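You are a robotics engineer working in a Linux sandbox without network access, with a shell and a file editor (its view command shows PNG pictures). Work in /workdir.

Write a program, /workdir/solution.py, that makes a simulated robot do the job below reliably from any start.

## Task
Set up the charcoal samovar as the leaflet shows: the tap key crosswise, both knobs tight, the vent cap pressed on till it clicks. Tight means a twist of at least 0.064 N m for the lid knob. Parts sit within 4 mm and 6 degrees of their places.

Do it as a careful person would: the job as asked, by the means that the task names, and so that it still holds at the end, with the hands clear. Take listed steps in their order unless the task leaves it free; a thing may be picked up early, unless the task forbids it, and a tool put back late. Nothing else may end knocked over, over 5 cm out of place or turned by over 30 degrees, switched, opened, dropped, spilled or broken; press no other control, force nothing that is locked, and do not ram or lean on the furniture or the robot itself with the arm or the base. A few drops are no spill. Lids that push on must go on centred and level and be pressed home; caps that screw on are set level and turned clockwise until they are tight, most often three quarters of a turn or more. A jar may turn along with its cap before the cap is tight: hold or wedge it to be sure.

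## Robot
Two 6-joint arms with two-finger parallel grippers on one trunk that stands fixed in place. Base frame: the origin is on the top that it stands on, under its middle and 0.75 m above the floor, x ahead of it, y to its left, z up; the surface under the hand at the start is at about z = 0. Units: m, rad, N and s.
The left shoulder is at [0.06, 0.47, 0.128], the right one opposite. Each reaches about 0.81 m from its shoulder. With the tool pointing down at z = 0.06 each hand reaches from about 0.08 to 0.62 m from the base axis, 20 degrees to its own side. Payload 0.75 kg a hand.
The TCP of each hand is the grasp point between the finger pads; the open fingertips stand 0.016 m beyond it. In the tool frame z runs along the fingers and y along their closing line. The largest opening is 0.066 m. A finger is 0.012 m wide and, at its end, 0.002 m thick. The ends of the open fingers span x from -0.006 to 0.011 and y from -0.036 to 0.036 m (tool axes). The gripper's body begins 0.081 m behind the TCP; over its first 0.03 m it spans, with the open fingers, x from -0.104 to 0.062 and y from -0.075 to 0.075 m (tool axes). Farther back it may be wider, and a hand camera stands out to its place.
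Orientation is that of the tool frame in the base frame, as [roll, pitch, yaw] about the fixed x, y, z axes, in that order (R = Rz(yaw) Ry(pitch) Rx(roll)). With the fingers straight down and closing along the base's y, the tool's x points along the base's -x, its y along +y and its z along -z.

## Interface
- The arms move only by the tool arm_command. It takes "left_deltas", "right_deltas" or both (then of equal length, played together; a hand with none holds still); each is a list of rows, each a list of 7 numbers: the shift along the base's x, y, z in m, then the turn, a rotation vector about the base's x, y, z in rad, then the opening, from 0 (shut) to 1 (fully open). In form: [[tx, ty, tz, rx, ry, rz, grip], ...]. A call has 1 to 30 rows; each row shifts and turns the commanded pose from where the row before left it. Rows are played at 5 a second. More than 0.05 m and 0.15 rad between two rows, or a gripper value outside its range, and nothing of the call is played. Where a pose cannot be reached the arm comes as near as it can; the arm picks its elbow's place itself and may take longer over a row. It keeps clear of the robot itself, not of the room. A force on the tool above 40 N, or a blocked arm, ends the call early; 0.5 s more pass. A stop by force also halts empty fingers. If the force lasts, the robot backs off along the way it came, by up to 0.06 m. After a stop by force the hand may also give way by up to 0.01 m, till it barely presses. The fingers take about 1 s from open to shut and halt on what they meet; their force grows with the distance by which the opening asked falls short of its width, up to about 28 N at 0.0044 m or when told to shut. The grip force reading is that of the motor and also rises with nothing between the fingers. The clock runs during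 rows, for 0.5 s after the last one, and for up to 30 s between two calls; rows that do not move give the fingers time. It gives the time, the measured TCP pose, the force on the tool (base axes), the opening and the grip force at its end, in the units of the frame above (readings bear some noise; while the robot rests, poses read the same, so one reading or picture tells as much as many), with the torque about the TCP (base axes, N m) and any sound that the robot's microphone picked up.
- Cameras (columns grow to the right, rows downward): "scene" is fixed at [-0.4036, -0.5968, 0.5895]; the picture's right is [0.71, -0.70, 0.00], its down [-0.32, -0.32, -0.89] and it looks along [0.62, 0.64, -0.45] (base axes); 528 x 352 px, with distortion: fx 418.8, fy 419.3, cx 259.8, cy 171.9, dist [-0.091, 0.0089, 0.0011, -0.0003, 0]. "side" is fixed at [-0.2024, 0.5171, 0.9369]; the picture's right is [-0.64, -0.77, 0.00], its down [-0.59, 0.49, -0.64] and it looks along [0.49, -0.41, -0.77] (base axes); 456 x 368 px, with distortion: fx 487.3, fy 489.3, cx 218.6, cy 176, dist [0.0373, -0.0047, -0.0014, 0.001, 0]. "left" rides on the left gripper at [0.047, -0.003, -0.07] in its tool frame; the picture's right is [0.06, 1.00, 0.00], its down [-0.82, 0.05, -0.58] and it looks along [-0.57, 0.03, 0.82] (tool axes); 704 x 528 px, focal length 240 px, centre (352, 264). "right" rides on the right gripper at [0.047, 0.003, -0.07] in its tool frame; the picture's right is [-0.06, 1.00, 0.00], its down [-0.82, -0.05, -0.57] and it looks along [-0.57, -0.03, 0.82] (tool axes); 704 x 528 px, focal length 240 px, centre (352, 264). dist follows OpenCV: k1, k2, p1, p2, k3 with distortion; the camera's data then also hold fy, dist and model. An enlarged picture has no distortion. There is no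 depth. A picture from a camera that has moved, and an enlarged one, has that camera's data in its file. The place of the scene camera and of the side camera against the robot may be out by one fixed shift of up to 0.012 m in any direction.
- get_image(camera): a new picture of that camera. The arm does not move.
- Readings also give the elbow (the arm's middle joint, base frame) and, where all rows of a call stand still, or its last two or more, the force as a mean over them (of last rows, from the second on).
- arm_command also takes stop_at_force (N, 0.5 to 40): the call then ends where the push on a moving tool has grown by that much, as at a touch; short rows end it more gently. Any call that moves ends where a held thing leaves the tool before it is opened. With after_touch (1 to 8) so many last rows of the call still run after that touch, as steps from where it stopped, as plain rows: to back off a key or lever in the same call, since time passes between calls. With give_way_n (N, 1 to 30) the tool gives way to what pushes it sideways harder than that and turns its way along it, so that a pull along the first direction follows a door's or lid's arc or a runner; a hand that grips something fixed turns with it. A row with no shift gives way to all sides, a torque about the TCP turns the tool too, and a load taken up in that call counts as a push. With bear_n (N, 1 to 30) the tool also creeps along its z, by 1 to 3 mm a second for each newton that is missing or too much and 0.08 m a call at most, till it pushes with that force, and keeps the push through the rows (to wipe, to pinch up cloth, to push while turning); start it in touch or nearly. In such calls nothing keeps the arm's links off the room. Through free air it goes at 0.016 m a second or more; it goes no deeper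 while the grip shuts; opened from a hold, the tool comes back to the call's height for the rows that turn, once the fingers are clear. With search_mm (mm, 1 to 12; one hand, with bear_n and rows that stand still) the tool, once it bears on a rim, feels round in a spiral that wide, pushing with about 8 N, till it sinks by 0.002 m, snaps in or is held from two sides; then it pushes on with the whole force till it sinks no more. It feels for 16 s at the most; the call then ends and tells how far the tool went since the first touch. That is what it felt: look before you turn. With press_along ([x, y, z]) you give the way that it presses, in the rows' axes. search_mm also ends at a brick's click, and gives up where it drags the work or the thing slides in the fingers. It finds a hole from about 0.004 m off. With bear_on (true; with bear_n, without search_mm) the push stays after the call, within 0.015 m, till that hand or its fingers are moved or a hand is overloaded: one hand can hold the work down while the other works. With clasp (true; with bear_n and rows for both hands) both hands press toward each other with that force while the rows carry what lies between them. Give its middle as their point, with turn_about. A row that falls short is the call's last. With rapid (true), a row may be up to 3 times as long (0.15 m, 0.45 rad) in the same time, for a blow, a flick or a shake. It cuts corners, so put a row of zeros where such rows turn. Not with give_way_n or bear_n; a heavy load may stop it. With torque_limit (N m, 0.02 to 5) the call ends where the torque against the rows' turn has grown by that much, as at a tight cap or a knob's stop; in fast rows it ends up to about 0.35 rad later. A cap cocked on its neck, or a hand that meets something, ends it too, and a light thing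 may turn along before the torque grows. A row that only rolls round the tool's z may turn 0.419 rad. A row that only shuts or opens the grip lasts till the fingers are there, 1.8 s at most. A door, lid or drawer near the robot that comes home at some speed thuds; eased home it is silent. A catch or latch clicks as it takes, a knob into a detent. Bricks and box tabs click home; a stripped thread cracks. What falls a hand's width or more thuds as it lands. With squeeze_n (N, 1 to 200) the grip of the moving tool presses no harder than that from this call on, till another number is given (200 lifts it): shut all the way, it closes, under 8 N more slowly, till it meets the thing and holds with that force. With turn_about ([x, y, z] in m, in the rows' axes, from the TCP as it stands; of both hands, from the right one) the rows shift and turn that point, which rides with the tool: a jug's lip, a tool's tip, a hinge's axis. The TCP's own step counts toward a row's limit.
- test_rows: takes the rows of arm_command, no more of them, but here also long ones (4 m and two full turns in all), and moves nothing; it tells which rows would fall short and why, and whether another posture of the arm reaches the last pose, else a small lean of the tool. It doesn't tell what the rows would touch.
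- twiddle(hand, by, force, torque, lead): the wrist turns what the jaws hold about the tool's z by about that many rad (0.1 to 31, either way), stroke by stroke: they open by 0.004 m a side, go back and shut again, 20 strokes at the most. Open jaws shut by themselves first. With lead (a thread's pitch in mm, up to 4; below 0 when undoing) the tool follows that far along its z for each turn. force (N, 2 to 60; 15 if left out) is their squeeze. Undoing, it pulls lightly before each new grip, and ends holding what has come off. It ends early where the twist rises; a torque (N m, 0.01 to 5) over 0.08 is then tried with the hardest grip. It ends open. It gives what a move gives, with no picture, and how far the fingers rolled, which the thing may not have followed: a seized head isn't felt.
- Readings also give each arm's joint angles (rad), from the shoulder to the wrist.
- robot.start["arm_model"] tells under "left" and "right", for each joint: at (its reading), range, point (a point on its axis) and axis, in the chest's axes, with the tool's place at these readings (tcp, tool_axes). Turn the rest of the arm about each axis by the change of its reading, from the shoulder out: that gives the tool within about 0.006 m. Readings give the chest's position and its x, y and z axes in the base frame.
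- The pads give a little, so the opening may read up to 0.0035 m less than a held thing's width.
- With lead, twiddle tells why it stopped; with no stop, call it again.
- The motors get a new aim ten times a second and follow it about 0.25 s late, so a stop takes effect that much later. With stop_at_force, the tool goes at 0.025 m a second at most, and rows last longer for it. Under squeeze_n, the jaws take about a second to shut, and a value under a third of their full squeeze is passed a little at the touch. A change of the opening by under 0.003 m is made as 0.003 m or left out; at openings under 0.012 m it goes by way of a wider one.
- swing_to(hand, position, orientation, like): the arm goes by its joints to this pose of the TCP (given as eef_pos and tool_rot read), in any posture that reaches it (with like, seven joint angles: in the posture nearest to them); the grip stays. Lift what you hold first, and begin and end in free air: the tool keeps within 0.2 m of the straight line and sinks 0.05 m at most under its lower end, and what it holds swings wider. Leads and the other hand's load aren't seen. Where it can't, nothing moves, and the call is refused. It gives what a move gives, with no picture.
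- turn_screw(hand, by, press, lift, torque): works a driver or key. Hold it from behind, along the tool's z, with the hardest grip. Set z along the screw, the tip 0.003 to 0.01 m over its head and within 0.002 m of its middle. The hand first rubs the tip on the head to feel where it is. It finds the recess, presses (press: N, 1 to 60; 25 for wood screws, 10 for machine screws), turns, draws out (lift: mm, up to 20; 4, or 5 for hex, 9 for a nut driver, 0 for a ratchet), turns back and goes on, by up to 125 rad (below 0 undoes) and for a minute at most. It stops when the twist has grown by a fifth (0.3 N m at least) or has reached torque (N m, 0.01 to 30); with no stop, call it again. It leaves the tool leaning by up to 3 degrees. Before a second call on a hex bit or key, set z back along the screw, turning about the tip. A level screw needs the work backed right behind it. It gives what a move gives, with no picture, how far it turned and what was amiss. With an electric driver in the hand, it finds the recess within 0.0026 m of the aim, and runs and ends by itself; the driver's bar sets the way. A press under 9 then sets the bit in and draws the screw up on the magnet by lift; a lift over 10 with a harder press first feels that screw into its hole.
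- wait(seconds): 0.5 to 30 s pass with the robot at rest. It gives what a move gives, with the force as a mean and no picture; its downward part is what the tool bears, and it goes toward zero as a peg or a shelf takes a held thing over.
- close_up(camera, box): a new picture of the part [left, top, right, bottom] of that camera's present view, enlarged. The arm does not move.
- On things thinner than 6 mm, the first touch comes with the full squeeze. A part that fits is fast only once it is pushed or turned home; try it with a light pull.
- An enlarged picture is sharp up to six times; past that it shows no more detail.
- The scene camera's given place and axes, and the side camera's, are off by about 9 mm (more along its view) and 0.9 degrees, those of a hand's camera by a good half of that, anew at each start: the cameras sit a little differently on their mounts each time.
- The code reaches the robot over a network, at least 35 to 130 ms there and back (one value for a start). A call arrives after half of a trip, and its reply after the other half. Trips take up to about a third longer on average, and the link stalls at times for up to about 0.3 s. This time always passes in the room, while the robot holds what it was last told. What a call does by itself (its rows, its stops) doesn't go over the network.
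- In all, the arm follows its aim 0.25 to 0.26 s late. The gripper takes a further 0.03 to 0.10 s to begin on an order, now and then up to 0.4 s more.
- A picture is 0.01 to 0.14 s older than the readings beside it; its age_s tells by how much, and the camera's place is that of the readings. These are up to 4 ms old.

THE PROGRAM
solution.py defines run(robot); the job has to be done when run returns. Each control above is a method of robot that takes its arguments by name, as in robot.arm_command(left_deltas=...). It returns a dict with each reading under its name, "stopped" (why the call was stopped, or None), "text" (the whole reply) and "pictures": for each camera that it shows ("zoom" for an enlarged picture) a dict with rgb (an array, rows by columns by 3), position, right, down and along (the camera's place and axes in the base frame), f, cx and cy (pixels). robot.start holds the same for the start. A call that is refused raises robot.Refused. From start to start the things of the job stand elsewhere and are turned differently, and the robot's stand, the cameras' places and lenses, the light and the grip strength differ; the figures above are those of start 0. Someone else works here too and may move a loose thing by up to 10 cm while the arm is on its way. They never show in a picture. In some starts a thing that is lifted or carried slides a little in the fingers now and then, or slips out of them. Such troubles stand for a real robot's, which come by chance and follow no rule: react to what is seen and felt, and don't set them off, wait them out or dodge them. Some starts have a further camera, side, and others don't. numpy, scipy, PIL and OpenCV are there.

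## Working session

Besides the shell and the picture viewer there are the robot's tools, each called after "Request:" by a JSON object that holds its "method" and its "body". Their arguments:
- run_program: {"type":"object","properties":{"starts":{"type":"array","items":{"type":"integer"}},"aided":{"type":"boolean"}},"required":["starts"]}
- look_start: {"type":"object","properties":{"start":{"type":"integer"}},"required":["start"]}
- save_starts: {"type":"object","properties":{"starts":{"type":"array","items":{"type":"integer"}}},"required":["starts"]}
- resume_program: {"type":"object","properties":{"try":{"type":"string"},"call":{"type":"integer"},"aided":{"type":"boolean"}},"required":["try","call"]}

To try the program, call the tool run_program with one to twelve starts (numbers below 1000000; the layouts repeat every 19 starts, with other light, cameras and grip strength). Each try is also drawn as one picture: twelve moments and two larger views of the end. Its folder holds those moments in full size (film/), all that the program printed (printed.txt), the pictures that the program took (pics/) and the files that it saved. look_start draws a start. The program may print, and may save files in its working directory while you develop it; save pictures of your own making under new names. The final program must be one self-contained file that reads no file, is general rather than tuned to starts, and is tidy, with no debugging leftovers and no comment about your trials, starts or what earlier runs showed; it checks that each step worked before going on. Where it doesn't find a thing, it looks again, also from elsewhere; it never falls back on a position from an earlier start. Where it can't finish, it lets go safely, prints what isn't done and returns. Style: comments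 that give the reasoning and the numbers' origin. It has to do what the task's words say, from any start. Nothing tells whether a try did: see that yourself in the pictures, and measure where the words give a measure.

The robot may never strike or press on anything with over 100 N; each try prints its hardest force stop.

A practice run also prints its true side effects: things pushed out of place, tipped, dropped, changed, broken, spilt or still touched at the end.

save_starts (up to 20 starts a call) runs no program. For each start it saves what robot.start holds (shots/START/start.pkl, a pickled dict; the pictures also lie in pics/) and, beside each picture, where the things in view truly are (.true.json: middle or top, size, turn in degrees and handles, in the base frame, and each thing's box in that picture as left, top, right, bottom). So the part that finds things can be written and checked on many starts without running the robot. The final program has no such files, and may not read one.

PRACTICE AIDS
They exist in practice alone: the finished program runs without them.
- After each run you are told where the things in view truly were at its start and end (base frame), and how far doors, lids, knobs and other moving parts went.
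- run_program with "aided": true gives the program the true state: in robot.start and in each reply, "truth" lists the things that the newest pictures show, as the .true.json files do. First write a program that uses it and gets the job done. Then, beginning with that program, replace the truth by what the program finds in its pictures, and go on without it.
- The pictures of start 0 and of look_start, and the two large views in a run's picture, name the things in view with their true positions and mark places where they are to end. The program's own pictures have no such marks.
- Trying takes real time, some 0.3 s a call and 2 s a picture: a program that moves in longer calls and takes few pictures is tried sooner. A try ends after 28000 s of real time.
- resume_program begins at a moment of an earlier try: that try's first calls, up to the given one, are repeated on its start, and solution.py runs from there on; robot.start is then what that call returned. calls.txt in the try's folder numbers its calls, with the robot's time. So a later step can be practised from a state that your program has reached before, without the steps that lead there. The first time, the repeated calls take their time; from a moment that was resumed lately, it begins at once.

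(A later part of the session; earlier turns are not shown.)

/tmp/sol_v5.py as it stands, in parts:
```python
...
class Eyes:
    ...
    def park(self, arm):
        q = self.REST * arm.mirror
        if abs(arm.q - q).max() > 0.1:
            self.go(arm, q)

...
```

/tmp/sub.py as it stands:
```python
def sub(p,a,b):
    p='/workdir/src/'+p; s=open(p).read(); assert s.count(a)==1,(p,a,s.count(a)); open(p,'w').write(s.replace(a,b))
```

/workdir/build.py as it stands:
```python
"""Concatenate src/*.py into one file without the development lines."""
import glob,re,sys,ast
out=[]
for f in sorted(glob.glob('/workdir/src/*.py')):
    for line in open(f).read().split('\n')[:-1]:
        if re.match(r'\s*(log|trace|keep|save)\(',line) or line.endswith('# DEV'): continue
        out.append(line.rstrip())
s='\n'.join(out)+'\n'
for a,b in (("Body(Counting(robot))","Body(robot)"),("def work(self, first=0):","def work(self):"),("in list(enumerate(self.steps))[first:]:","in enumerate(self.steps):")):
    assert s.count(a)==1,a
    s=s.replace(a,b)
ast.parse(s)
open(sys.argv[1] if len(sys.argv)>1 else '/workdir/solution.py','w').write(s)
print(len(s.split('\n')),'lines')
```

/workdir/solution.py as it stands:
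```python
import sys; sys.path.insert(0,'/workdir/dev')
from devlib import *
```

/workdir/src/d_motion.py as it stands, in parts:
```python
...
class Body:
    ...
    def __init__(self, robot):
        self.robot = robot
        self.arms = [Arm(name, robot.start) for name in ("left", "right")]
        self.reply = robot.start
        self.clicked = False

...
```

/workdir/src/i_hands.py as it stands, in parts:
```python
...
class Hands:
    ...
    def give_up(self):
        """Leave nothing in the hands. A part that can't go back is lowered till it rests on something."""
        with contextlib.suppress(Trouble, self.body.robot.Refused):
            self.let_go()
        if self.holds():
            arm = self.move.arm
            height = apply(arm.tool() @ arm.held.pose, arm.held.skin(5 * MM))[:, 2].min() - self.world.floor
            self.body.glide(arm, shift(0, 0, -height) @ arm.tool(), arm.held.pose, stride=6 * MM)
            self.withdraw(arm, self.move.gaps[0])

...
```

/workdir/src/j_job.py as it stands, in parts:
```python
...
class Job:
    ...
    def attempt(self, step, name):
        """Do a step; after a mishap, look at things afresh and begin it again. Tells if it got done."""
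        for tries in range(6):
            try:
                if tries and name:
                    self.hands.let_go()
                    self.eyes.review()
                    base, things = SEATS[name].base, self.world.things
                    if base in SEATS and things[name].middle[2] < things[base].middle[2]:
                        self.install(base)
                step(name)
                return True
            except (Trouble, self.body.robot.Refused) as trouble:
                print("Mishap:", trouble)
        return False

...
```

```bash
sed -n 1421,1700p /tmp/sol_v5.py
```

```text
        if agreement(new, views, others).mean() < 0.33:
            new = self.spot(old, self.survey())
        for thing in list(world.things.values()):
            if thing is old or (thing.grips and thing.middle[2] > world.floor + 0.1):
                world.things[thing.name] = thing.at(new.pose @ inv(old.pose) @ thing.pose)

    def find(self, name):
        """Look closely at a part; if it isn't where it was, look for it everywhere."""
        world = self.world
        last = world.things[name]
        thing = self.inspect(last)
        for _ in range(2):
            if not thing:
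                guesses = self.sightings(last, self.survey())
                thing = next(filter(None, map(self.inspect, guesses[:3])), None)
        if not thing:
            raise Trouble(f"the {name} isn't to be seen")
        world.things[name] = thing
        return thing

    def recount(self, *without):
        """Someone may have moved a part, even into a hand's way. Find again any that isn't seen in its place."""
        parts = self.world.loose(*without)
        views = self.survey(self.SURVEY[3:4]) if parts else []
        for part in parts:
            # In whole views the agreement is over 0.4 where a part is, and up to 0.3 beside it.
            if agreement(part, views, self.world.blinds(part.name), blur=1 * MM).mean() < 0.37:
                self.find(part.name)


# ---------------------------------------------------------------- choosing grasps

LIFT = 0.035  # a part first goes straight up by this much: the key's stem clears its stand


class Seat:
    """Where a part belongs: on which thing, and where in that thing's frame.

    The last depth of the way down leads it in. All parts stand parallel to the samovar.
    """

    def __init__(self, base, offset, depth, aside=(0, 0)):
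        self.base, self.offset, self.depth = base, offset, depth
        self.aside = aside  # within the seat's play, along the samovar's x and y
        self.rise = depth + 0.012

    def pose(self, world):
        samovar = world.things[SAMOVAR.name].pose
        place = apply(world.things[self.base].pose, self.offset)
        return shift(place - samovar[:3, 3]) @ samovar @ shift(*self.aside, 0)


class Grasps:
    """All ways to hold a part: with the closing line across its axis or, to get a small one out of a corner, along it.

    Each is the tool's pose in the part's frame. Those of one group differ only by a turn of the
    part that leaves it looking the same, so a part taken with one may be set down with another.
    """

    def __init__(self, part):
        self.part, rows = part, []
        bearings, skin = np.arange(0, 360, 15), part.skin(part.radius / 8)
        most = 175 if tilt_of(part.pose) > 110 * DEG else 105  # one that has toppled over offers its underside
        grips = [(np.eye(4), range(-most, most + 1, 5), *grip) for grip in part.grips]
        if part.radius < 0.025:
            grips.append((about(0, np.pi / 2), (0, 5, 10), part.centre[2] / MM, 2 * part.centre[2] / MM, 6))
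        for across, leans, height, width, cost, *allowed in grips:
            fingers = finger_points(width * MM)
            # The pads' middle line is 2.5 mm off the TCP. Deep grips are firmer, shallow ones reach lower.
            for lean, depth, bearing in itertools.product(leans, (7, 10, 13), allowed or bearings):
                pose = (about(2, bearing * DEG) @ shift(0, 0, height * MM) @ across @ about(1, lean * DEG) @ DOWN
                        @ shift(-2.5 * MM, 0, -depth * MM))
                points = apply(inv(pose), skin)
                points[:, 1] = abs(points[:, 1]) - width * MM / 2
                if min(FINGER.distance(points, MM).min(), part.at(inv(pose)).distance(fingers, MM).min()) > -0.6 * MM:
                    rows.append((pose, width * MM, cost + abs(lean) / 45 + (depth - 7) / 8,
                                 hash((height, lean, depth, bearing % part.symmetry))))
        self.poses, self.widths, self.costs, self.groups = map(np.array, zip(*rows))


class Station:
    """A place where an arm takes a part or sets it down, and what each grasp costs there."""

    BACK = 0.035  # the hand comes and goes along its fingers by this much

    def __init__(self, world, arm, grasps, pose, rise, graze=0):
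        self.world, self.arm, self.grasps, self.pose = world, arm, grasps, pose
        self.rise = rise    # the part goes up or comes down by this much
        self.graze = graze  # in a tight corner, the fingers may come this much nearer to fixed things
        tools = pose @ grasps.poses
        self.qs = arm.solve(np.array([tools, tools @ shift(0, 0, -0.01), tools @ shift(0, 0, -self.BACK),
                                      shift(0, 0, rise) @ tools]))
        self.rough = np.where(abs(self.qs - self.qs[0]).max((0, 2)) < 0.7, arm.strain(self.qs).max(0), np.inf)
        self.known = {}

    def best(self, members):
        """The least cost among these grasps of one group, the grasp, and the gap to open to."""
        members = members[np.isfinite(self.rough[members])]
        key = self.grasps.groups[members[0]]
            self.known[key] = self.weigh(members)

    def weigh(self, members):
        world, arm, part = self.world, self.arm, self.grasps.part
        width, options = self.grasps.widths[members[0]], []
        about_it = world.imagine(part.at(self.pose))
        for gap in sorted({min(FULL_GAP, width + extra) for extra in (0.008, 0.016, 0.03)}):
            room = about_it.clearance(arm, self.qs[:3, members].reshape(-1, 6), gap, alone=True, graze=self.graze)
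            room = room.reshape(3, -1)
            free = (room > 1.3 * MM).all(0)
            members, room = members[free], room[:, free]
            spare = leeway(arm, [arm.lead(q, 0) for q in self.qs[0, members]], gap) if len(members) else np.zeros(0)
            costs = self.rough[members] + tightness(room).sum(0) + np.maximum(0, 3 - spare / MM)
            options += [(cost, k, gap) for cost, k, fits in zip(costs, members, spare > -1 * MM) if fits]
            if not len(members):
                break
        for cost, k, gap in sorted(options)[:6]:
            held = part.at(inv(self.grasps.poses[k]))
            shut = world.clearance(arm, self.qs[0, k], width, None, [part.name], True, self.graze)[0]
            lifted = world.clearance(arm, self.qs[3, k], width, held, [part.name], True, 3 * self.graze)[0]
            if not self.rise or (shut > 0.5 * MM and lifted > 4 * MM):
                return cost, k, gap
        return np.inf, None, None


def tightness(room):
    return 3 * MM / (room + 1 * MM)


class Move:
    """One carry of a part: the arm, the grasp, where it goes, the gaps at both ends."""

    def __init__(self, cost, start, end, taken, put):
        grasps = start.grasps
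        self.cost, self.part, self.arm, self.width = cost, grasps.part, start.arm, grasps.widths[taken[1]]
        self.grasp = grasps.poses[taken[1]]
        self.goal = end.pose @ grasps.poses[put[1]] @ inv(self.grasp)
        self.lift, self.gaps = start.rise, (taken[2], put[2])


def best_move(starts, ends):
    """The cheapest carry from one station to the other (given for each arm), or None."""
    best = None
    for start, end in zip(starts, ends):
        grasps = start.grasps
        groups = [np.flatnonzero(grasps.groups == group) for group in np.intersect1d(
            *[grasps.groups[np.isfinite(station.rough)] for station in (start, end)])]
        bounds = [grasps.costs[g[0]] + start.rough[g].min() + end.rough[g].min()
                  + 5 * tightness(min(0.012, (FULL_GAP - grasps.widths[g[0]]) / 2)) for g in groups]
        found, (new, known) = 0, sorted((start, end), key=lambda station: len(station.known))
        for k in np.argsort(bounds):
            if best and (bounds[k] > best.cost or found > 12):
                break
            if any(np.isinf(station.best(groups[k])[0]) for station in (known, new)):
                continue
            taken, put = start.best(groups[k]), end.best(groups[k])
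            cost = grasps.costs[groups[k][0]] + taken[0] + put[0]
            found += 1
            if cost < (best.cost if best else np.inf):
                best = Move(cost, start, end, taken, put)
    return best


def stations(world, grasps, pose, rise, graze=0):
    return [Station(world, arm, grasps, pose, rise, graze) for arm in world.arms]


def detour(world, starts, ends=None):
    """The best carry to a free spot of the board, where the part is stood up or laid another way round."""
    grasps, board, options = starts[0].grasps, world.things[BOARD.name], []
    part = grasps.part
    skin, tilt = part.skin(part.radius / 6), tilt_of(part.pose)
    for tries in range(120):
        # One that is upside down can only be laid on its side at first.
        lie = about(1, np.pi / 2) if tilt > 150 * DEG else part.pose if tries % 2 and tilt > 60 * DEG else np.eye(4)
        lie = about(2, world.random.uniform(-np.pi, np.pi)) @ shift(-apply(lie, part.centre)) @ lie
        points = apply(lie, skin)
        foot = abs(points[points[:, 2] < points[:, 2].min() + 3 * MM, :2]).max(0)
        place = world.random.uniform(-1, 1, 2) * (BOARD_HALF - foot - 0.015)
        spot = board.pose @ shift(*place, -points[:, 2].min()) @ lie
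        if min(thing.distance(apply(spot, skin)).min() for thing in world.blinds(part.name)) > 0.025:
            there = stations(world, grasps, spot, LIFT, starts[0].graze)
            move = best_move(starts, there)
            if move:
                onward = best_move(there, ends) if ends else move  # without one, it will need yet another spot
                options.append((move.cost + (onward.cost if onward else 100)
                                + 3 * np.linalg.norm(spot[:3, 3] - part.middle), move))
            if sum(cost < 100 for cost, _ in options) == 4:
                break
    return min(options, key=lambda option: option[0])[1] if options else None


def plan(world, part, goal, rise):
    """The next carry on the part's way to its goal, and whether it gets it there.

    If no grasp fits both ends, the part goes in another way round, to be turned there, or else by a detour.
    If it can't be taken at all, a neighbour has to make room.
    """
    grasps = Grasps(part)
    ends = stations(world, grasps, goal, rise)
    for graze in (0, 3.5 * MM):
        starts = stations(world, grasps, part.pose, max(LIFT, rise), graze)
        for start, tried in itertools.product(starts, world.tried):  # a grasp that has failed here may fail again
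            apart = between(tried, part.pose @ grasps.poses) / np.repeat([0.02, 20 * DEG], 3)
            start.rough += 1.5 * (np.linalg.norm(apart, axis=1) < 1)
        for angles in [(0,)] if part.round else [(0,), (-30, 30), (-60, 60), (-90, 90)]:
            moves = [best_move(starts, stations(world, grasps, goal @ about(2, angle * DEG), rise) if angle else ends)
                     for angle in angles]
            if any(moves):
                return min(filter(None, moves), key=lambda move: move.cost), True
        if move := detour(world, starts, ends):
            return move, False
    for other in world.loose(part.name):
        freed = stations(world.imagine(other.at(shift(UP))), grasps, part.pose, LIFT)
        if best_move(freed, freed) and (move := detour(world, stations(world, Grasps(other), other.pose, LIFT))):
            return move, False
    raise Trouble(f"no grasp takes the {part.name} to its place")


def raking(world, part):
    """How shut fingertips, let down behind a part that lies against the trunk, best draw it off.

    Returns the arm, the tool's pose behind the part and the stroke; None if there is no room for that.
    """
    random, outward = world.random, np.arctan2(part.middle[1], part.middle[0])
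    tips = part.middle + random.uniform([-0.025, -0.025, -0.004], [0.025, 0.025, 0.002], (50000, 3))
    apart, nearer = part.distance(tips), part.distance(tips + around(2 * MM, outward, 0))
    tips = tips[(abs(apart - 4.5 * MM) < 1 * MM) & (nearer < apart - 1.1 * MM)]  # just behind it
    strokes = around(0.028, outward + random.uniform(-0.6, 0.6, len(tips)), 0)
    # Of the strokes that would run well into the part, take those that begin farthest from the trunk.
    biting = np.flatnonzero(np.min([part.distance(tips + share * strokes) for share in (0.2, 0.3, 0.4)], 0) < 0)
    some = biting[np.argsort(-TRUNK.distance(tips[biting]))[:5]].repeat(300)
    bearing, lean, roll = random.uniform([-1.3, 0.3, -np.pi], [1.3, 0.8, np.pi], (len(some), 3)).T
    tools = about(2, outward + bearing) @ about(1, lean) @ about(2, roll) @ DOWN
    tools[:, :3, 3] = tips[some] - tools[:, :3, :3] @ [2.5 * MM, 0, 0.016]
    options = []
    for arm, (tool, stroke) in itertools.product(world.arms, zip(tools, strokes[some])):
        qs = arm.solve(np.array([shift(step) @ tool for step in (0 * UP, 0.025 * UP, stroke, stroke + 0.025 * UP)]))
        if (np.isfinite(qs).all() and part.distance(apply(tool, finger_points(0))).min() > 0
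                and world.clearance(arm, qs, 0, None, [part.name], True, 3.5 * MM).min() > 2 * MM
                and world.clearance(arm, qs[3], 0.03, alone=True)[0] > 6 * MM):
            spare = leeway(arm, [arm.lead(q, 0) for q in qs], 0).min()
            options.append((arm.strain(qs).max() - min(spare / MM, 4), arm, tool, stroke))
    return min(options, key=lambda option: option[0])[1:] if options else None


def plumb(arm, point):
    """Joint angles that put the TCP at a point, pointing down as steeply as the arm's reach allows."""
    x, y, _ = point - arm.shoulder
    for lean in np.arange(0, 25, 0.5) * DEG:
        q = arm.solve(shift(point) @ about(2, np.arctan2(y, x)) @ about(1, -lean) @ DOWN)
        if q[2] > arm.low[2] + 0.1:
            return q
    raise Trouble(f"the {arm.name} arm can't reach there from above")


def handle_grasp(world, arm):
    """The arm's grasp of the samovar by the nearer handle, and its gap. It leaves the room above the lid free."""
    place = shift(-0.03, 0.104 * np.sign(arm.shoulder[1]), 0.152) @ about(1, np.pi / 2)
    grasps, pose = Grasps(HANDLE), world.things["samovar"].pose @ place
    station = Station(world, arm, grasps, pose, 0)
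    station.rough += 5 * np.linalg.norm((place @ grasps.poses)[:, :3, 2] - [0, -np.sign(place[1, 3]), -0.4], axis=1)
    _, k, gap = station.weigh(np.argsort(station.rough)[:min(300, np.isfinite(station.rough).sum())])
    if k is None:
        raise Trouble(f"the {arm.name} hand has no room at the samovar's handle")
    return place @ grasps.poses[k], gap


def stroke_range(world, arm, knob):
    """The widest range of the wrist's roll in which fingers round the knob pass the chimney and all else."""
    rolls = np.arange(-2.6, 2.61, 0.1)
    qs = np.c_[np.tile(plumb(arm, apply(knob.pose, [0, 0, 0.03]))[:5], (len(rolls), 1)), rolls]
    free = world.clearance(arm, qs, 0.031, without=[knob.name]) > 3.5 * MM
    runs = [run for run in np.split(rolls[free], np.flatnonzero(np.diff(rolls[free]) > 0.15) + 1) if len(run) > 7]
    if not runs:
        raise Trouble(f"the {arm.name} hand has no room to turn the {knob.name}")
    return max(runs, key=lambda run: len(run) - 3 * abs(run.mean()))[[0, -1]]
```

```bash
cd /workdir; python3 - <<'E'
import sys; sys.path.insert(0,'/tmp')
from sub import sub
sub('d_motion.py',"""        self.robot = robot
""","""        self.robot = robot
        self.mishaps = (Trouble, robot.Refused, ValueError)  # the last where a fit or a plan has nothing to go on
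""")
sub('i_hands.py',"contextlib.suppress(Trouble, self.body.robot.Refused)","contextlib.suppress(*self.body.mishaps)")
sub('j_job.py',"except (Trouble, self.body.robot.Refused) as trouble:","except self.body.mishaps as trouble:")
sub('j_job.py',"""                with contextlib.suppress(Trouble, self.body.robot.Refused):
                    self.hands.give_up()""","""                with contextlib.suppress(*self.body.mishaps):
                    self.hands.give_up()""")
sub('j_job.py',"""            with contextlib.suppress(Trouble, self.body.robot.Refused):
                self.eyes.park(arm)""","""            with contextlib.suppress(*self.body.mishaps):
                self.eyes.park(arm)""")
E
python3 build.py; python3 /tmp/lint.py solution.py; diff /tmp/sol_v4.py solution.py; cp solution.py /tmp/sol_v5.py; rm -rf /tmp/src_bak11; cp -r src /tmp/src_bak11; grep -n "open(\|import \|/workdir\|truth" solution.py; python3 -c "import solution"
```

```text
2192 lines
unused in search {'score'}
unused in edges {'eye'}
unused in __init__ {'sums'}
undefined set()
long []
526a527
>         self.mishaps = (Trouble, robot.Refused, ValueError)  # the last where a fit or a plan has nothing to go on
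1814,1815c1815,1816
<                     arm.held = held
<                     body.glide(arm, shift(0, 0, above[2, 3] - arm.tool()[2, 3] + 3 * MM) @ arm.tool(), held.pose, 4 * MM)
---
>                     arm.held, rise = held, above[2, 3] - arm.tool()[2, 3] + 3 * MM
>                     body.glide(arm, shift(0, 0, rise) @ arm.tool(), held.pose, 4 * MM)
1851c1852
<         with contextlib.suppress(Trouble, self.body.robot.Refused):
---
>         with contextlib.suppress(*self.body.mishaps):
2171c2172
<             except (Trouble, self.body.robot.Refused) as trouble:
---
>             except self.body.mishaps as trouble:
2179c2180
<                 with contextlib.suppress(Trouble, self.body.robot.Refused):
---
>                 with contextlib.suppress(*self.body.mishaps):
2184c2185
<             with contextlib.suppress(Trouble, self.body.robot.Refused):
---
>             with contextlib.suppress(*self.body.mishaps):
16:import contextlib
17:import copy
18:import itertools
20:import cv2
21:import numpy as np
22:from scipy.spatial import ConvexHull
23:from scipy.spatial.transform import Rotation
```

Request:
{"method": "run_program", "body": {"starts": [510,511,512,513,514,515,516,517,518,519], "aided": false}}

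```text
start 510: the program ran to its end; ended at 2700 s after 1582 calls; force stops 0; side effects: none; picture: runs/058_start510/film.png
truly, at the start (base frame, m): tap key middle [0.18, 0.1, 0.041], turned -90.0 degrees; ring lid middle [0.33, 0.259, 0.023], turned -116.0 degrees; samovar crown middle [0.127, 0.27, 0.025], turned -115.0 degrees; small teapot middle [0.316, -0.315, 0.046], turned -58.0 degrees; small teapot lid middle [0.15, -0.267, 0.024], turned -111.0 degrees; lid knob middle [0.165, -0.12, 0.024], turned -90.0 degrees; lid knob middle [0.094, 0.048, 0.013], turned -165.0 degrees; steam vent cap middle [0.217, -0.193, 0.016], turned -39.0 degrees; charcoal samovar middle [0.269, -0.025, 0.125], turned -90.0 degrees; tea board middle [0.275, -0.025, 0.017], turned -90.0 degrees; charcoal samovar leaflet middle [0.542, 0.291, 0.133], turned -90.0 degrees
truly, at the end (base frame, m): tap key middle [0.191, -0.025, 0.131], turned -90.0 degrees; ring lid middle [0.311, -0.026, 0.202], turned -92.0 degrees; samovar crown middle [0.311, -0.026, 0.236], turned 36.0 degrees; small teapot middle [0.311, -0.026, 0.286], turned -90.0 degrees; small teapot lid middle [0.31, -0.026, 0.332], turned -67.0 degrees; lid knob middle [0.309, -0.079, 0.214], turned 166.0 degrees; lid knob middle [0.313, 0.028, 0.214], turned -18.0 degrees; steam vent cap middle [0.259, -0.023, 0.209], turned 153.0 degrees; charcoal samovar leaflet middle [0.542, 0.291, 0.133], turned -90.0 degrees; scrap tray middle [0.035, 0.645, 0.014], turned -90.0 degrees
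Done: find the parts
Done: put the tap key in crosswise
Done: put the ring lid on
Done: screw the first knob tight
Done: set the ring lid straight
Done: screw the second knob tight
Done: set the ring lid straight again
Done: press the vent cap on
Done: see that the ring lid is still straight
Done: put the crown on
Done: put the teapot on
Done: put the teapot's lid on
Done: see that the tap key is still crosswise

start 511: the program ran to its end; ended at 3063 s after 1742 calls; force stops 0; side effects: none; picture: runs/058_start511/film.png
truly, at the start (base frame, m): tap key middle [0.262, 0.224, 0.039], turned -169.0 degrees; ring lid middle [0.392, 0.387, 0.022], turned -83.0 degrees; samovar crown middle [0.219, 0.326, 0.028], turned 45.0 degrees; small teapot middle [0.321, -0.209, 0.046], turned -176.0 degrees; small teapot lid middle [0.186, -0.195, 0.024], turned -128.0 degrees; lid knob middle [0.279, -0.064, 0.021], turned -63.0 degrees; lid knob middle [0.294, -0.114, 0.021], turned 41.0 degrees; steam vent cap middle [0.158, 0.04, 0.011], turned 157.0 degrees; charcoal samovar middle [0.319, 0.075, 0.125], turned -90.0 degrees; tea board middle [0.325, 0.075, 0.017], turned -90.0 degrees; charcoal samovar leaflet middle [0.593, 0.372, 0.133], turned -91.0 degrees
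truly, at the end (base frame, m): tap key middle [0.241, 0.077, 0.131], turned -90.0 degrees; ring lid middle [0.362, 0.076, 0.202], turned -91.0 degrees; samovar crown middle [0.362, 0.079, 0.236], turned -60.0 degrees; small teapot middle [0.362, 0.078, 0.286], turned -91.0 degrees; small teapot lid middle [0.361, 0.079, 0.332], turned -140.0 degrees; lid knob middle [0.363, 0.13, 0.214], turned 68.0 degrees; lid knob middle [0.361, 0.022, 0.214], turned -65.0 degrees; steam vent cap middle [0.31, 0.077, 0.209], turned 172.0 degrees; charcoal samovar leaflet middle [0.593, 0.372, 0.133], turned -91.0 degrees; charcoal samovar middle [0.32, 0.077, 0.125], turned -90.0 degrees
Done: find the parts
Done: put the tap key in crosswise
Done: put the ring lid on
Done: screw the first knob tight
Done: set the ring lid straight
Done: screw the second knob tight
Done: set the ring lid straight again
Done: press the vent cap on
Done: see that the ring lid is still straight
Mishap: the left arm was stopped: stopped in row 4 (left hand): the held thing left the tool; the commanded pose is now the measured one
Done: put the crown on
Done: put the teapot on
Done: put the teapot's lid on
Done: see that the tap key is still crosswise

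start 512: the program ran to its end; ended at 2810 s after 1597 calls; force stops 0; side effects: none; picture: runs/058_start512/film.png
truly, at the start (base frame, m): tap key middle [0.227, 0.155, 0.039], turned 102.0 degrees; ring lid middle [0.336, 0.266, 0.023], turned 94.0 degrees; samovar crown middle [0.173, 0.247, 0.028], turned -149.0 degrees; small teapot middle [0.421, -0.287, 0.046], turned 151.0 degrees; small teapot lid middle [0.137, -0.332, 0.024], turned -163.0 degrees; lid knob middle [0.214, -0.193, 0.021], turned 0.0 degrees; lid knob middle [0.124, -0.083, 0.02], turned 62.0 degrees; steam vent cap middle [0.153, -0.198, 0.016], turned -77.0 degrees; charcoal samovar middle [0.269, -0.025, 0.125], turned -90.0 degrees; tea board middle [0.275, -0.025, 0.017], turned -90.0 degrees; charcoal samovar leaflet middle [0.539, 0.263, 0.133], turned -90.0 degrees
truly, at the end (base frame, m): tap key middle [0.191, -0.023, 0.131], turned 89.0 degrees; ring lid middle [0.31, -0.026, 0.202], turned -92.0 degrees; samovar crown middle [0.311, -0.027, 0.236], turned 135.0 degrees; small teapot middle [0.311, -0.029, 0.286], turned -91.0 degrees; small teapot lid middle [0.31, -0.029, 0.332], turned 29.0 degrees; lid knob middle [0.308, -0.08, 0.214], turned -101.0 degrees; lid knob middle [0.311, 0.028, 0.214], turned 140.0 degrees; steam vent cap middle [0.258, -0.024, 0.209], turned -158.0 degrees; charcoal samovar leaflet middle [0.539, 0.263, 0.133], turned -90.0 degrees; scrap tray middle [0.035, 0.645, 0.014], turned -90.0 degrees
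Done: find the parts
Done: put the tap key in crosswise
Done: put the ring lid on
Done: screw the first knob tight
Done: set the ring lid straight
Done: screw the second knob tight
Done: set the ring lid straight again
Done: press the vent cap on
Done: see that the ring lid is still straight
Done: put the crown on
Done: put the teapot on
Done: put the teapot's lid on
Done: see that the tap key is still crosswise

start 513: the program ran to its end; ended at 2639 s after 1461 calls; force stops 0; side effects: none; picture: runs/058_start513/film.png
truly, at the start (base frame, m): tap key middle [0.225, 0.125, 0.039], turned -117.0 degrees; ring lid middle [0.335, 0.197, 0.023], turned -90.0 degrees; samovar crown middle [0.198, 0.25, 0.028], turned -17.0 degrees; small teapot middle [0.359, -0.255, 0.046], turned 51.0 degrees; small teapot lid middle [0.169, -0.298, 0.024], turned -36.0 degrees; lid knob middle [0.223, -0.223, 0.021], turned -19.0 degrees; lid knob middle [0.145, -0.211, 0.021], turned 110.0 degrees; steam vent cap middle [0.118, 0.107, 0.01], turned -134.0 degrees; charcoal samovar middle [0.269, -0.025, 0.125], turned -90.0 degrees; tea board middle [0.275, -0.025, 0.017], turned -90.0 degrees; charcoal samovar leaflet middle [0.539, 0.28, 0.133], turned -91.0 degrees
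truly, at the end (base frame, m): tap key middle [0.191, -0.025, 0.131], turned -90.0 degrees; ring lid middle [0.311, -0.024, 0.202], turned -89.0 degrees; samovar crown middle [0.31, -0.025, 0.236], turned 77.0 degrees; small teapot middle [0.309, -0.026, 0.286], turned -89.0 degrees; small teapot lid middle [0.309, -0.026, 0.332], turned 174.0 degrees; lid knob middle [0.311, -0.078, 0.214], turned -112.0 degrees; lid knob middle [0.31, 0.03, 0.214], turned 98.0 degrees; steam vent cap middle [0.259, -0.025, 0.209], turned 176.0 degrees; charcoal samovar leaflet middle [0.539, 0.28, 0.133], turned -91.0 degrees; scrap tray middle [0.035, 0.645, 0.014], turned -90.0 degrees
Done: find the parts
Done: put the tap key in crosswise
Done: put the ring lid on
Done: screw the first knob tight
Done: set the ring lid straight
Done: screw the second knob tight
Done: set the ring lid straight again
Done: press the vent cap on
Done: see that the ring lid is still straight
Done: put the crown on
Done: put the teapot on
Done: put the teapot's lid on
Done: see that the tap key is still crosswise

start 514: the program ran to its end; ended at 2982 s after 1718 calls; force stops 0; side effects: none; picture: runs/058_start514/film.png
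truly, at the start (base frame, m): tap key middle [0.13, 0.15, 0.041], turned -90.0 degrees; ring lid middle [0.262, 0.326, 0.023], turned -50.0 degrees; samovar crown middle [0.062, 0.267, 0.025], turned 47.0 degrees; small teapot middle [0.344, -0.222, 0.046], turned -64.0 degrees; small teapot lid middle [0.169, -0.279, 0.024], turned 37.0 degrees; lid knob middle [0.196, 0.171, 0.021], turned -1.0 degrees; lid knob middle [0.115, -0.13, 0.024], turned -90.0 degrees; steam vent cap middle [0.153, -0.124, 0.017], turned 50.0 degrees; charcoal samovar middle [0.219, 0.025, 0.125], turned -90.0 degrees; tea board middle [0.225, 0.025, 0.017], turned -90.0 degrees; charcoal samovar leaflet middle [0.489, 0.311, 0.133], turned -90.0 degrees
truly, at the end (base frame, m): tap key middle [0.14, 0.029, 0.131], turned -91.0 degrees; ring lid middle [0.261, 0.028, 0.202], turned -92.0 degrees; samovar crown middle [0.259, 0.028, 0.236], turned 121.0 degrees; small teapot middle [0.259, 0.027, 0.286], turned -90.0 degrees; small teapot lid middle [0.259, 0.028, 0.332], turned -39.0 degrees; lid knob middle [0.262, 0.082, 0.214], turned 93.0 degrees; lid knob middle [0.259, -0.026, 0.214], turned 136.0 degrees; steam vent cap middle [0.209, 0.03, 0.21], turned -148.0 degrees; charcoal samovar leaflet middle [0.489, 0.311, 0.133], turned -90.0 degrees
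Done: find the parts
Done: put the tap key in crosswise
Done: put the ring lid on
Done: screw the first knob tight
Done: set the ring lid straight
Done: screw the second knob tight
Done: set the ring lid straight again
Done: press the vent cap on
Done: see that the ring lid is still straight
Done: put the crown on
Mishap: the left arm was stopped: left hand would fall short: row 17, 18, 22, 23, 24, 25 (row 17: the arm can't take that pose from this posture; short by 0.007 m and 0.017 rad; another posture of the arm reaches the last pose)
Done: put the teapot on
Done: put the teapot's lid on
Done: see that the tap key is still crosswise

start 515: the program ran to its end; ended at 3288 s after 1919 calls; force stops 0; side effects: none; picture: runs/058_start515/film.png
truly, at the start (base frame, m): tap key middle [0.18, 0.2, 0.041], turned -90.0 degrees; ring lid middle [0.344, 0.338, 0.023], turned -96.0 degrees; samovar crown middle [0.19, 0.342, 0.028], turned -156.0 degrees; small teapot middle [0.383, -0.186, 0.046], turned 135.0 degrees; small teapot lid middle [0.147, -0.245, 0.021], turned -175.0 degrees; lid knob middle [0.0, -0.146, 0.013], turned 32.0 degrees; lid knob middle [0.165, -0.08, 0.024], turned -90.0 degrees; steam vent cap middle [0.24, -0.113, 0.017], turned 2.0 degrees; charcoal samovar middle [0.269, 0.075, 0.125], turned -90.0 degrees; tea board middle [0.275, 0.075, 0.017], turned -90.0 degrees; charcoal samovar leaflet middle [0.542, 0.381, 0.133], turned -90.0 degrees
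truly, at the end (base frame, m): tap key middle [0.192, 0.079, 0.131], turned -89.0 degrees; ring lid middle [0.311, 0.081, 0.202], turned -88.0 degrees; samovar crown middle [0.311, 0.08, 0.236], turned 100.0 degrees; small teapot middle [0.312, 0.078, 0.286], turned -90.0 degrees; small teapot lid middle [0.312, 0.078, 0.332], turned -136.0 degrees; lid knob middle [0.313, 0.027, 0.214], turned 127.0 degrees; lid knob middle [0.309, 0.135, 0.214], turned -27.0 degrees; steam vent cap middle [0.259, 0.079, 0.209], turned 156.0 degrees; charcoal samovar leaflet middle [0.542, 0.381, 0.133], turned -90.0 degrees; charcoal samovar middle [0.271, 0.08, 0.125], turned -89.0 degrees
Done: find the parts
Done: put the tap key in crosswise
Done: put the ring lid on
Done: screw the first knob tight
Done: set the ring lid straight
Done: screw the second knob tight
Done: set the ring lid straight again
Mishap: the right arm was stopped: stopped in row 5 (right hand): the held thing left the tool; the commanded pose is now the measured one
Done: press the vent cap on
Done: see that the ring lid is still straight
Done: put the crown on
Mishap: the right arm has no clear way
Done: put the teapot on
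Mishap: the right arm can't reach there
Done: put the teapot's lid on
Done: see that the tap key is still crosswise

start 516: the program ran to its end; ended at 3426 s after 1936 calls; force stops 0; side effects: none; picture: runs/058_start516/film.png
truly, at the start (base frame, m): tap key middle [0.051, 0.15, 0.01], turned -100.0 degrees; ring lid middle [0.335, 0.197, 0.023], turned -90.0 degrees; samovar crown middle [0.154, 0.294, 0.026], turned -169.0 degrees; small teapot middle [0.369, -0.321, 0.046], turned 123.0 degrees; small teapot lid middle [0.214, -0.282, 0.024], turned -175.0 degrees; lid knob middle [0.134, -0.244, 0.02], turned -40.0 degrees; lid knob middle [0.201, -0.192, 0.021], turned 153.0 degrees; steam vent cap middle [0.225, -0.15, 0.019], turned -90.0 degrees; charcoal samovar middle [0.269, -0.025, 0.125], turned -90.0 degrees; tea board middle [0.275, -0.025, 0.017], turned -90.0 degrees; charcoal samovar leaflet middle [0.54, 0.275, 0.133], turned -90.0 degrees
truly, at the end (base frame, m): tap key middle [0.19, -0.025, 0.131], turned 88.0 degrees; ring lid middle [0.31, -0.024, 0.202], turned -92.0 degrees; samovar crown middle [0.309, -0.025, 0.236], turned 61.0 degrees; small teapot middle [0.308, -0.025, 0.286], turned -90.0 degrees; small teapot lid middle [0.308, -0.025, 0.332], turned -129.0 degrees; lid knob middle [0.308, -0.078, 0.214], turned -100.0 degrees; lid knob middle [0.312, 0.03, 0.214], turned -164.0 degrees; steam vent cap middle [0.258, -0.023, 0.209], turned -100.0 degrees; charcoal samovar leaflet middle [0.54, 0.275, 0.133], turned -90.0 degrees; scrap tray middle [0.035, 0.645, 0.014], turned -90.0 degrees
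Done: find the parts
Done: put the tap key in crosswise
Done: put the ring lid on
Done: screw the first knob tight
Done: set the ring lid straight
Done: screw the second knob tight
Done: set the ring lid straight again
Mishap: no grasp takes the vent cap to its place
Done: press the vent cap on
Done: see that the ring lid is still straight
Done: put the crown on
Done: put the teapot on
Done: put the teapot's lid on
Done: see that the tap key is still crosswise

start 517: the program ran to its end; ended at 2808 s after 1668 calls; force stops 0; side effects: none; picture: runs/058_start517/film.png
truly, at the start (base frame, m): tap key middle [0.235, 0.176, 0.039], turned 144.0 degrees; ring lid middle [0.369, 0.284, 0.023], turned 173.0 degrees; samovar crown middle [0.22, 0.27, 0.028], turned -40.0 degrees; small teapot middle [0.34, -0.208, 0.046], turned 6.0 degrees; small teapot lid middle [0.224, -0.348, 0.021], turned -38.0 degrees; lid knob middle [0.215, -0.12, 0.024], turned -90.0 degrees; lid knob middle [0.215, -0.18, 0.024], turned -90.0 degrees; steam vent cap middle [0.182, -0.24, 0.017], turned -147.0 degrees; charcoal samovar middle [0.319, -0.025, 0.125], turned -90.0 degrees; tea board middle [0.325, -0.025, 0.017], turned -90.0 degrees; charcoal samovar leaflet middle [0.594, 0.291, 0.133], turned -89.0 degrees
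truly, at the end (base frame, m): tap key middle [0.24, -0.026, 0.131], turned 90.0 degrees; ring lid middle [0.36, -0.025, 0.202], turned -90.0 degrees; samovar crown middle [0.359, -0.025, 0.236], turned -113.0 degrees; small teapot middle [0.36, -0.027, 0.286], turned -90.0 degrees; small teapot lid middle [0.36, -0.027, 0.332], turned 98.0 degrees; lid knob middle [0.36, 0.029, 0.214], turned -14.0 degrees; lid knob middle [0.361, -0.079, 0.214], turned -37.0 degrees; steam vent cap middle [0.308, -0.025, 0.209], turned 157.0 degrees; scrap tray middle [0.085, 0.645, 0.014], turned -90.0 degrees
Done: find the parts
Done: put the tap key in crosswise
Done: put the ring lid on
Done: screw the first knob tight
Done: set the ring lid straight
Done: screw the second knob tight
Done: set the ring lid straight again
Done: press the vent cap on
Done: see that the ring lid is still straight
Done: put the crown on
Done: put the teapot on
Done: put the teapot's lid on
Done: see that the tap key is still crosswise

start 518: the program ran to its end; ended at 3319 s after 1846 calls; force stops 0; side effects: none; picture: runs/058_start518/film.png
truly, at the start (base frame, m): tap key middle [0.23, 0.1, 0.041], turned -90.0 degrees; ring lid middle [0.385, 0.197, 0.023], turned -90.0 degrees; samovar crown middle [0.247, 0.253, 0.028], turned 134.0 degrees; small teapot middle [0.459, -0.309, 0.046], turned 124.0 degrees; small teapot lid middle [0.271, -0.252, 0.024], turned -46.0 degrees; lid knob middle [0.093, -0.189, 0.013], turned -136.0 degrees; lid knob middle [0.199, -0.188, 0.02], turned -32.0 degrees; steam vent cap middle [0.28, -0.18, 0.016], turned -48.0 degrees; charcoal samovar middle [0.319, -0.025, 0.125], turned -90.0 degrees; tea board middle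 [0.325, -0.025, 0.017], turned -90.0 degrees; charcoal samovar leaflet middle [0.59, 0.275, 0.133], turned -90.0 degrees
truly, at the end (base frame, m): tap key middle [0.243, -0.024, 0.131], turned -92.0 degrees; ring lid middle [0.361, -0.024, 0.202], turned -89.0 degrees; samovar crown middle [0.363, -0.024, 0.236], turned 69.0 degrees; small teapot middle [0.362, -0.026, 0.286], turned -89.0 degrees; small teapot lid middle [0.362, -0.026, 0.332], turned 0.0 degrees; lid knob middle [0.362, -0.078, 0.214], turned 11.0 degrees; lid knob middle [0.361, 0.03, 0.214], turned 155.0 degrees; steam vent cap middle [0.309, -0.024, 0.209], turned -9.0 degrees; scrap tray middle [0.085, 0.645, 0.014], turned -90.0 degrees
Done: find the parts
Done: put the tap key in crosswise
Done: put the ring lid on
Done: screw the first knob tight
Done: set the ring lid straight
Mishap: the left arm was stopped: it fell short
Done: screw the second knob tight
Done: set the ring lid straight again
Done: press the vent cap on
Done: see that the ring lid is still straight
Done: put the crown on
Done: put the teapot on
Done: put the teapot's lid on
Done: see that the tap key is still crosswise

start 519: the program ran to its end; ended at 2662 s after 1493 calls; force stops 0; side effects: none; picture: runs/058_start519/film.png
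truly, at the start (base frame, m): tap key middle [0.18, 0.15, 0.041], turned -90.0 degrees; ring lid middle [0.335, 0.247, 0.023], turned -90.0 degrees; samovar crown middle [0.189, 0.298, 0.028], turned 27.0 degrees; small teapot middle [0.337, -0.28, 0.046], turned 177.0 degrees; small teapot lid middle [0.168, -0.196, 0.024], turned -161.0 degrees; lid knob middle [0.234, -0.132, 0.02], turned 94.0 degrees; lid knob middle [0.132, -0.13, 0.02], turned 85.0 degrees; steam vent cap middle [0.138, 0.186, 0.016], turned -132.0 degrees; charcoal samovar middle [0.269, 0.025, 0.125], turned -90.0 degrees; tea board middle [0.275, 0.025, 0.017], turned -90.0 degrees; charcoal samovar leaflet middle [0.537, 0.309, 0.133], turned -90.0 degrees
truly, at the end (base frame, m): tap key middle [0.193, 0.027, 0.131], turned -91.0 degrees; ring lid middle [0.311, 0.027, 0.202], turned -91.0 degrees; samovar crown middle [0.312, 0.027, 0.236], turned -62.0 degrees; small teapot middle [0.313, 0.026, 0.286], turned -90.0 degrees; small teapot lid middle [0.313, 0.027, 0.332], turned -160.0 degrees; lid knob middle [0.31, -0.027, 0.214], turned -66.0 degrees; lid knob middle [0.313, 0.081, 0.214], turned 69.0 degrees; steam vent cap middle [0.259, 0.028, 0.209], turned 159.0 degrees; charcoal samovar leaflet middle [0.537, 0.309, 0.133], turned -90.0 degrees
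Done: find the parts
Done: put the tap key in crosswise
Done: put the ring lid on
Done: screw the first knob tight
Done: set the ring lid straight
Done: screw the second knob tight
Done: set the ring lid straight again
Done: press the vent cap on
Done: see that the ring lid is still straight
Done: put the crown on
Done: put the teapot on
Done: put the teapot's lid on
Done: see that the tap key is still crosswise
```

```bash
cd /workdir; cmp solution.py /tmp/sol_v5.py && echo "solution.py is the file that was run"; ls runs/058_start510; ls runs/058_start510/film; head -c 1500 runs/058_start510/calls.txt; echo; for s in 510 511 512 513 514 515 516 517 518 519; do d=runs/058_start$s; echo "$s heard: $(grep -oiE 'snap|click|thud|crack' $d/calls.txt | sort | uniq -c | tr '\n' ' ') torque stops: $(grep -ci 'torque' $d/calls.txt)"; done
```

```text
solution.py is the file that was run
calls.txt
film
film.png
pics
printed.txt
solution.py
00_0s.png
01_58s.png
02_153s.png
03_256s.png
04_404s.png
05_618s.png
06_947s.png
07_1165s.png
08_1442s.png
09_1778s.png
10_2311s.png
11_2700s.png
1 0.8 s swing_to
2 0.9 s test_rows
3 4.6 s arm_command
4 5.4 s swing_to
5 5.5 s test_rows
6 8.6 s arm_command
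7 8.7 s get_image
8 8.8 s test_rows
9 14.0 s arm_command
10 14.0 s get_image
11 14.1 s test_rows
12 18.3 s arm_command
13 18.3 s get_image
14 18.4 s test_rows
15 21.6 s arm_command
16 21.6 s get_image
17 21.7 s test_rows
18 24.8 s arm_command
19 24.9 s get_image
20 25.0 s test_rows
21 28.5 s arm_command
22 28.6 s get_image
23 28.7 s test_rows
24 35.3 s arm_command
25 35.3 s test_rows
26 36.1 s arm_command
27 36.1 s get_image
28 36.2 s test_rows
29 39.8 s arm_command
30 39.8 s get_image
31 39.9 s test_rows
32 43.5 s arm_command
33 43.5 s get_image
34 43.6 s test_rows
35 47.6 s arm_command
36 47.6 s get_image
37 47.7 s test_rows
38 50.9 s arm_command
39 50.9 s get_image
40 51.0 s test_rows
41 54.7 s arm_command
42 54.8 s get_image
43 54.9 s test_rows
44 58.4 s arm_command
45 58.5 s get_image
46 58.6 s test_rows
47 60.9 s arm_command
48 61.0 s get_image
49 61.1 s test_rows
50 65.4 s arm_command
51 65.7 s test_rows
52 69.8 s arm_command
53 69.9 s get_image
54 70.0 s test_rows
55 75.2 s arm_command
56 75.2 s get_image
57 75.3 s test_rows
58 79.5 s arm_command
59 79.5 s get_image
60 79.6 s test_rows
61 82.8 s arm_command
62 82.8 s get_image
63 82.8 s test_rows
64 86.0 s arm_command
65 86.0 s get_image
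66 86.2 s test_rows
67 89.7 s arm_command
68 89.9 s get_image
69 90.1 s test_rows
70 96.6 s arm_command
71 96.7 s test_rows
72 97.4 s arm_command
73 97.5 s get_image
74 97.6 s
510 heard:  torque stops: 0
511 heard:  torque stops: 0
512 heard:  torque stops: 0
513 heard:  torque stops: 0
514 heard:  torque stops: 0
515 heard:  torque stops: 0
516 heard:  torque stops: 0
517 heard:  torque stops: 0
518 heard:  torque stops: 0
519 heard:  torque stops: 0
```

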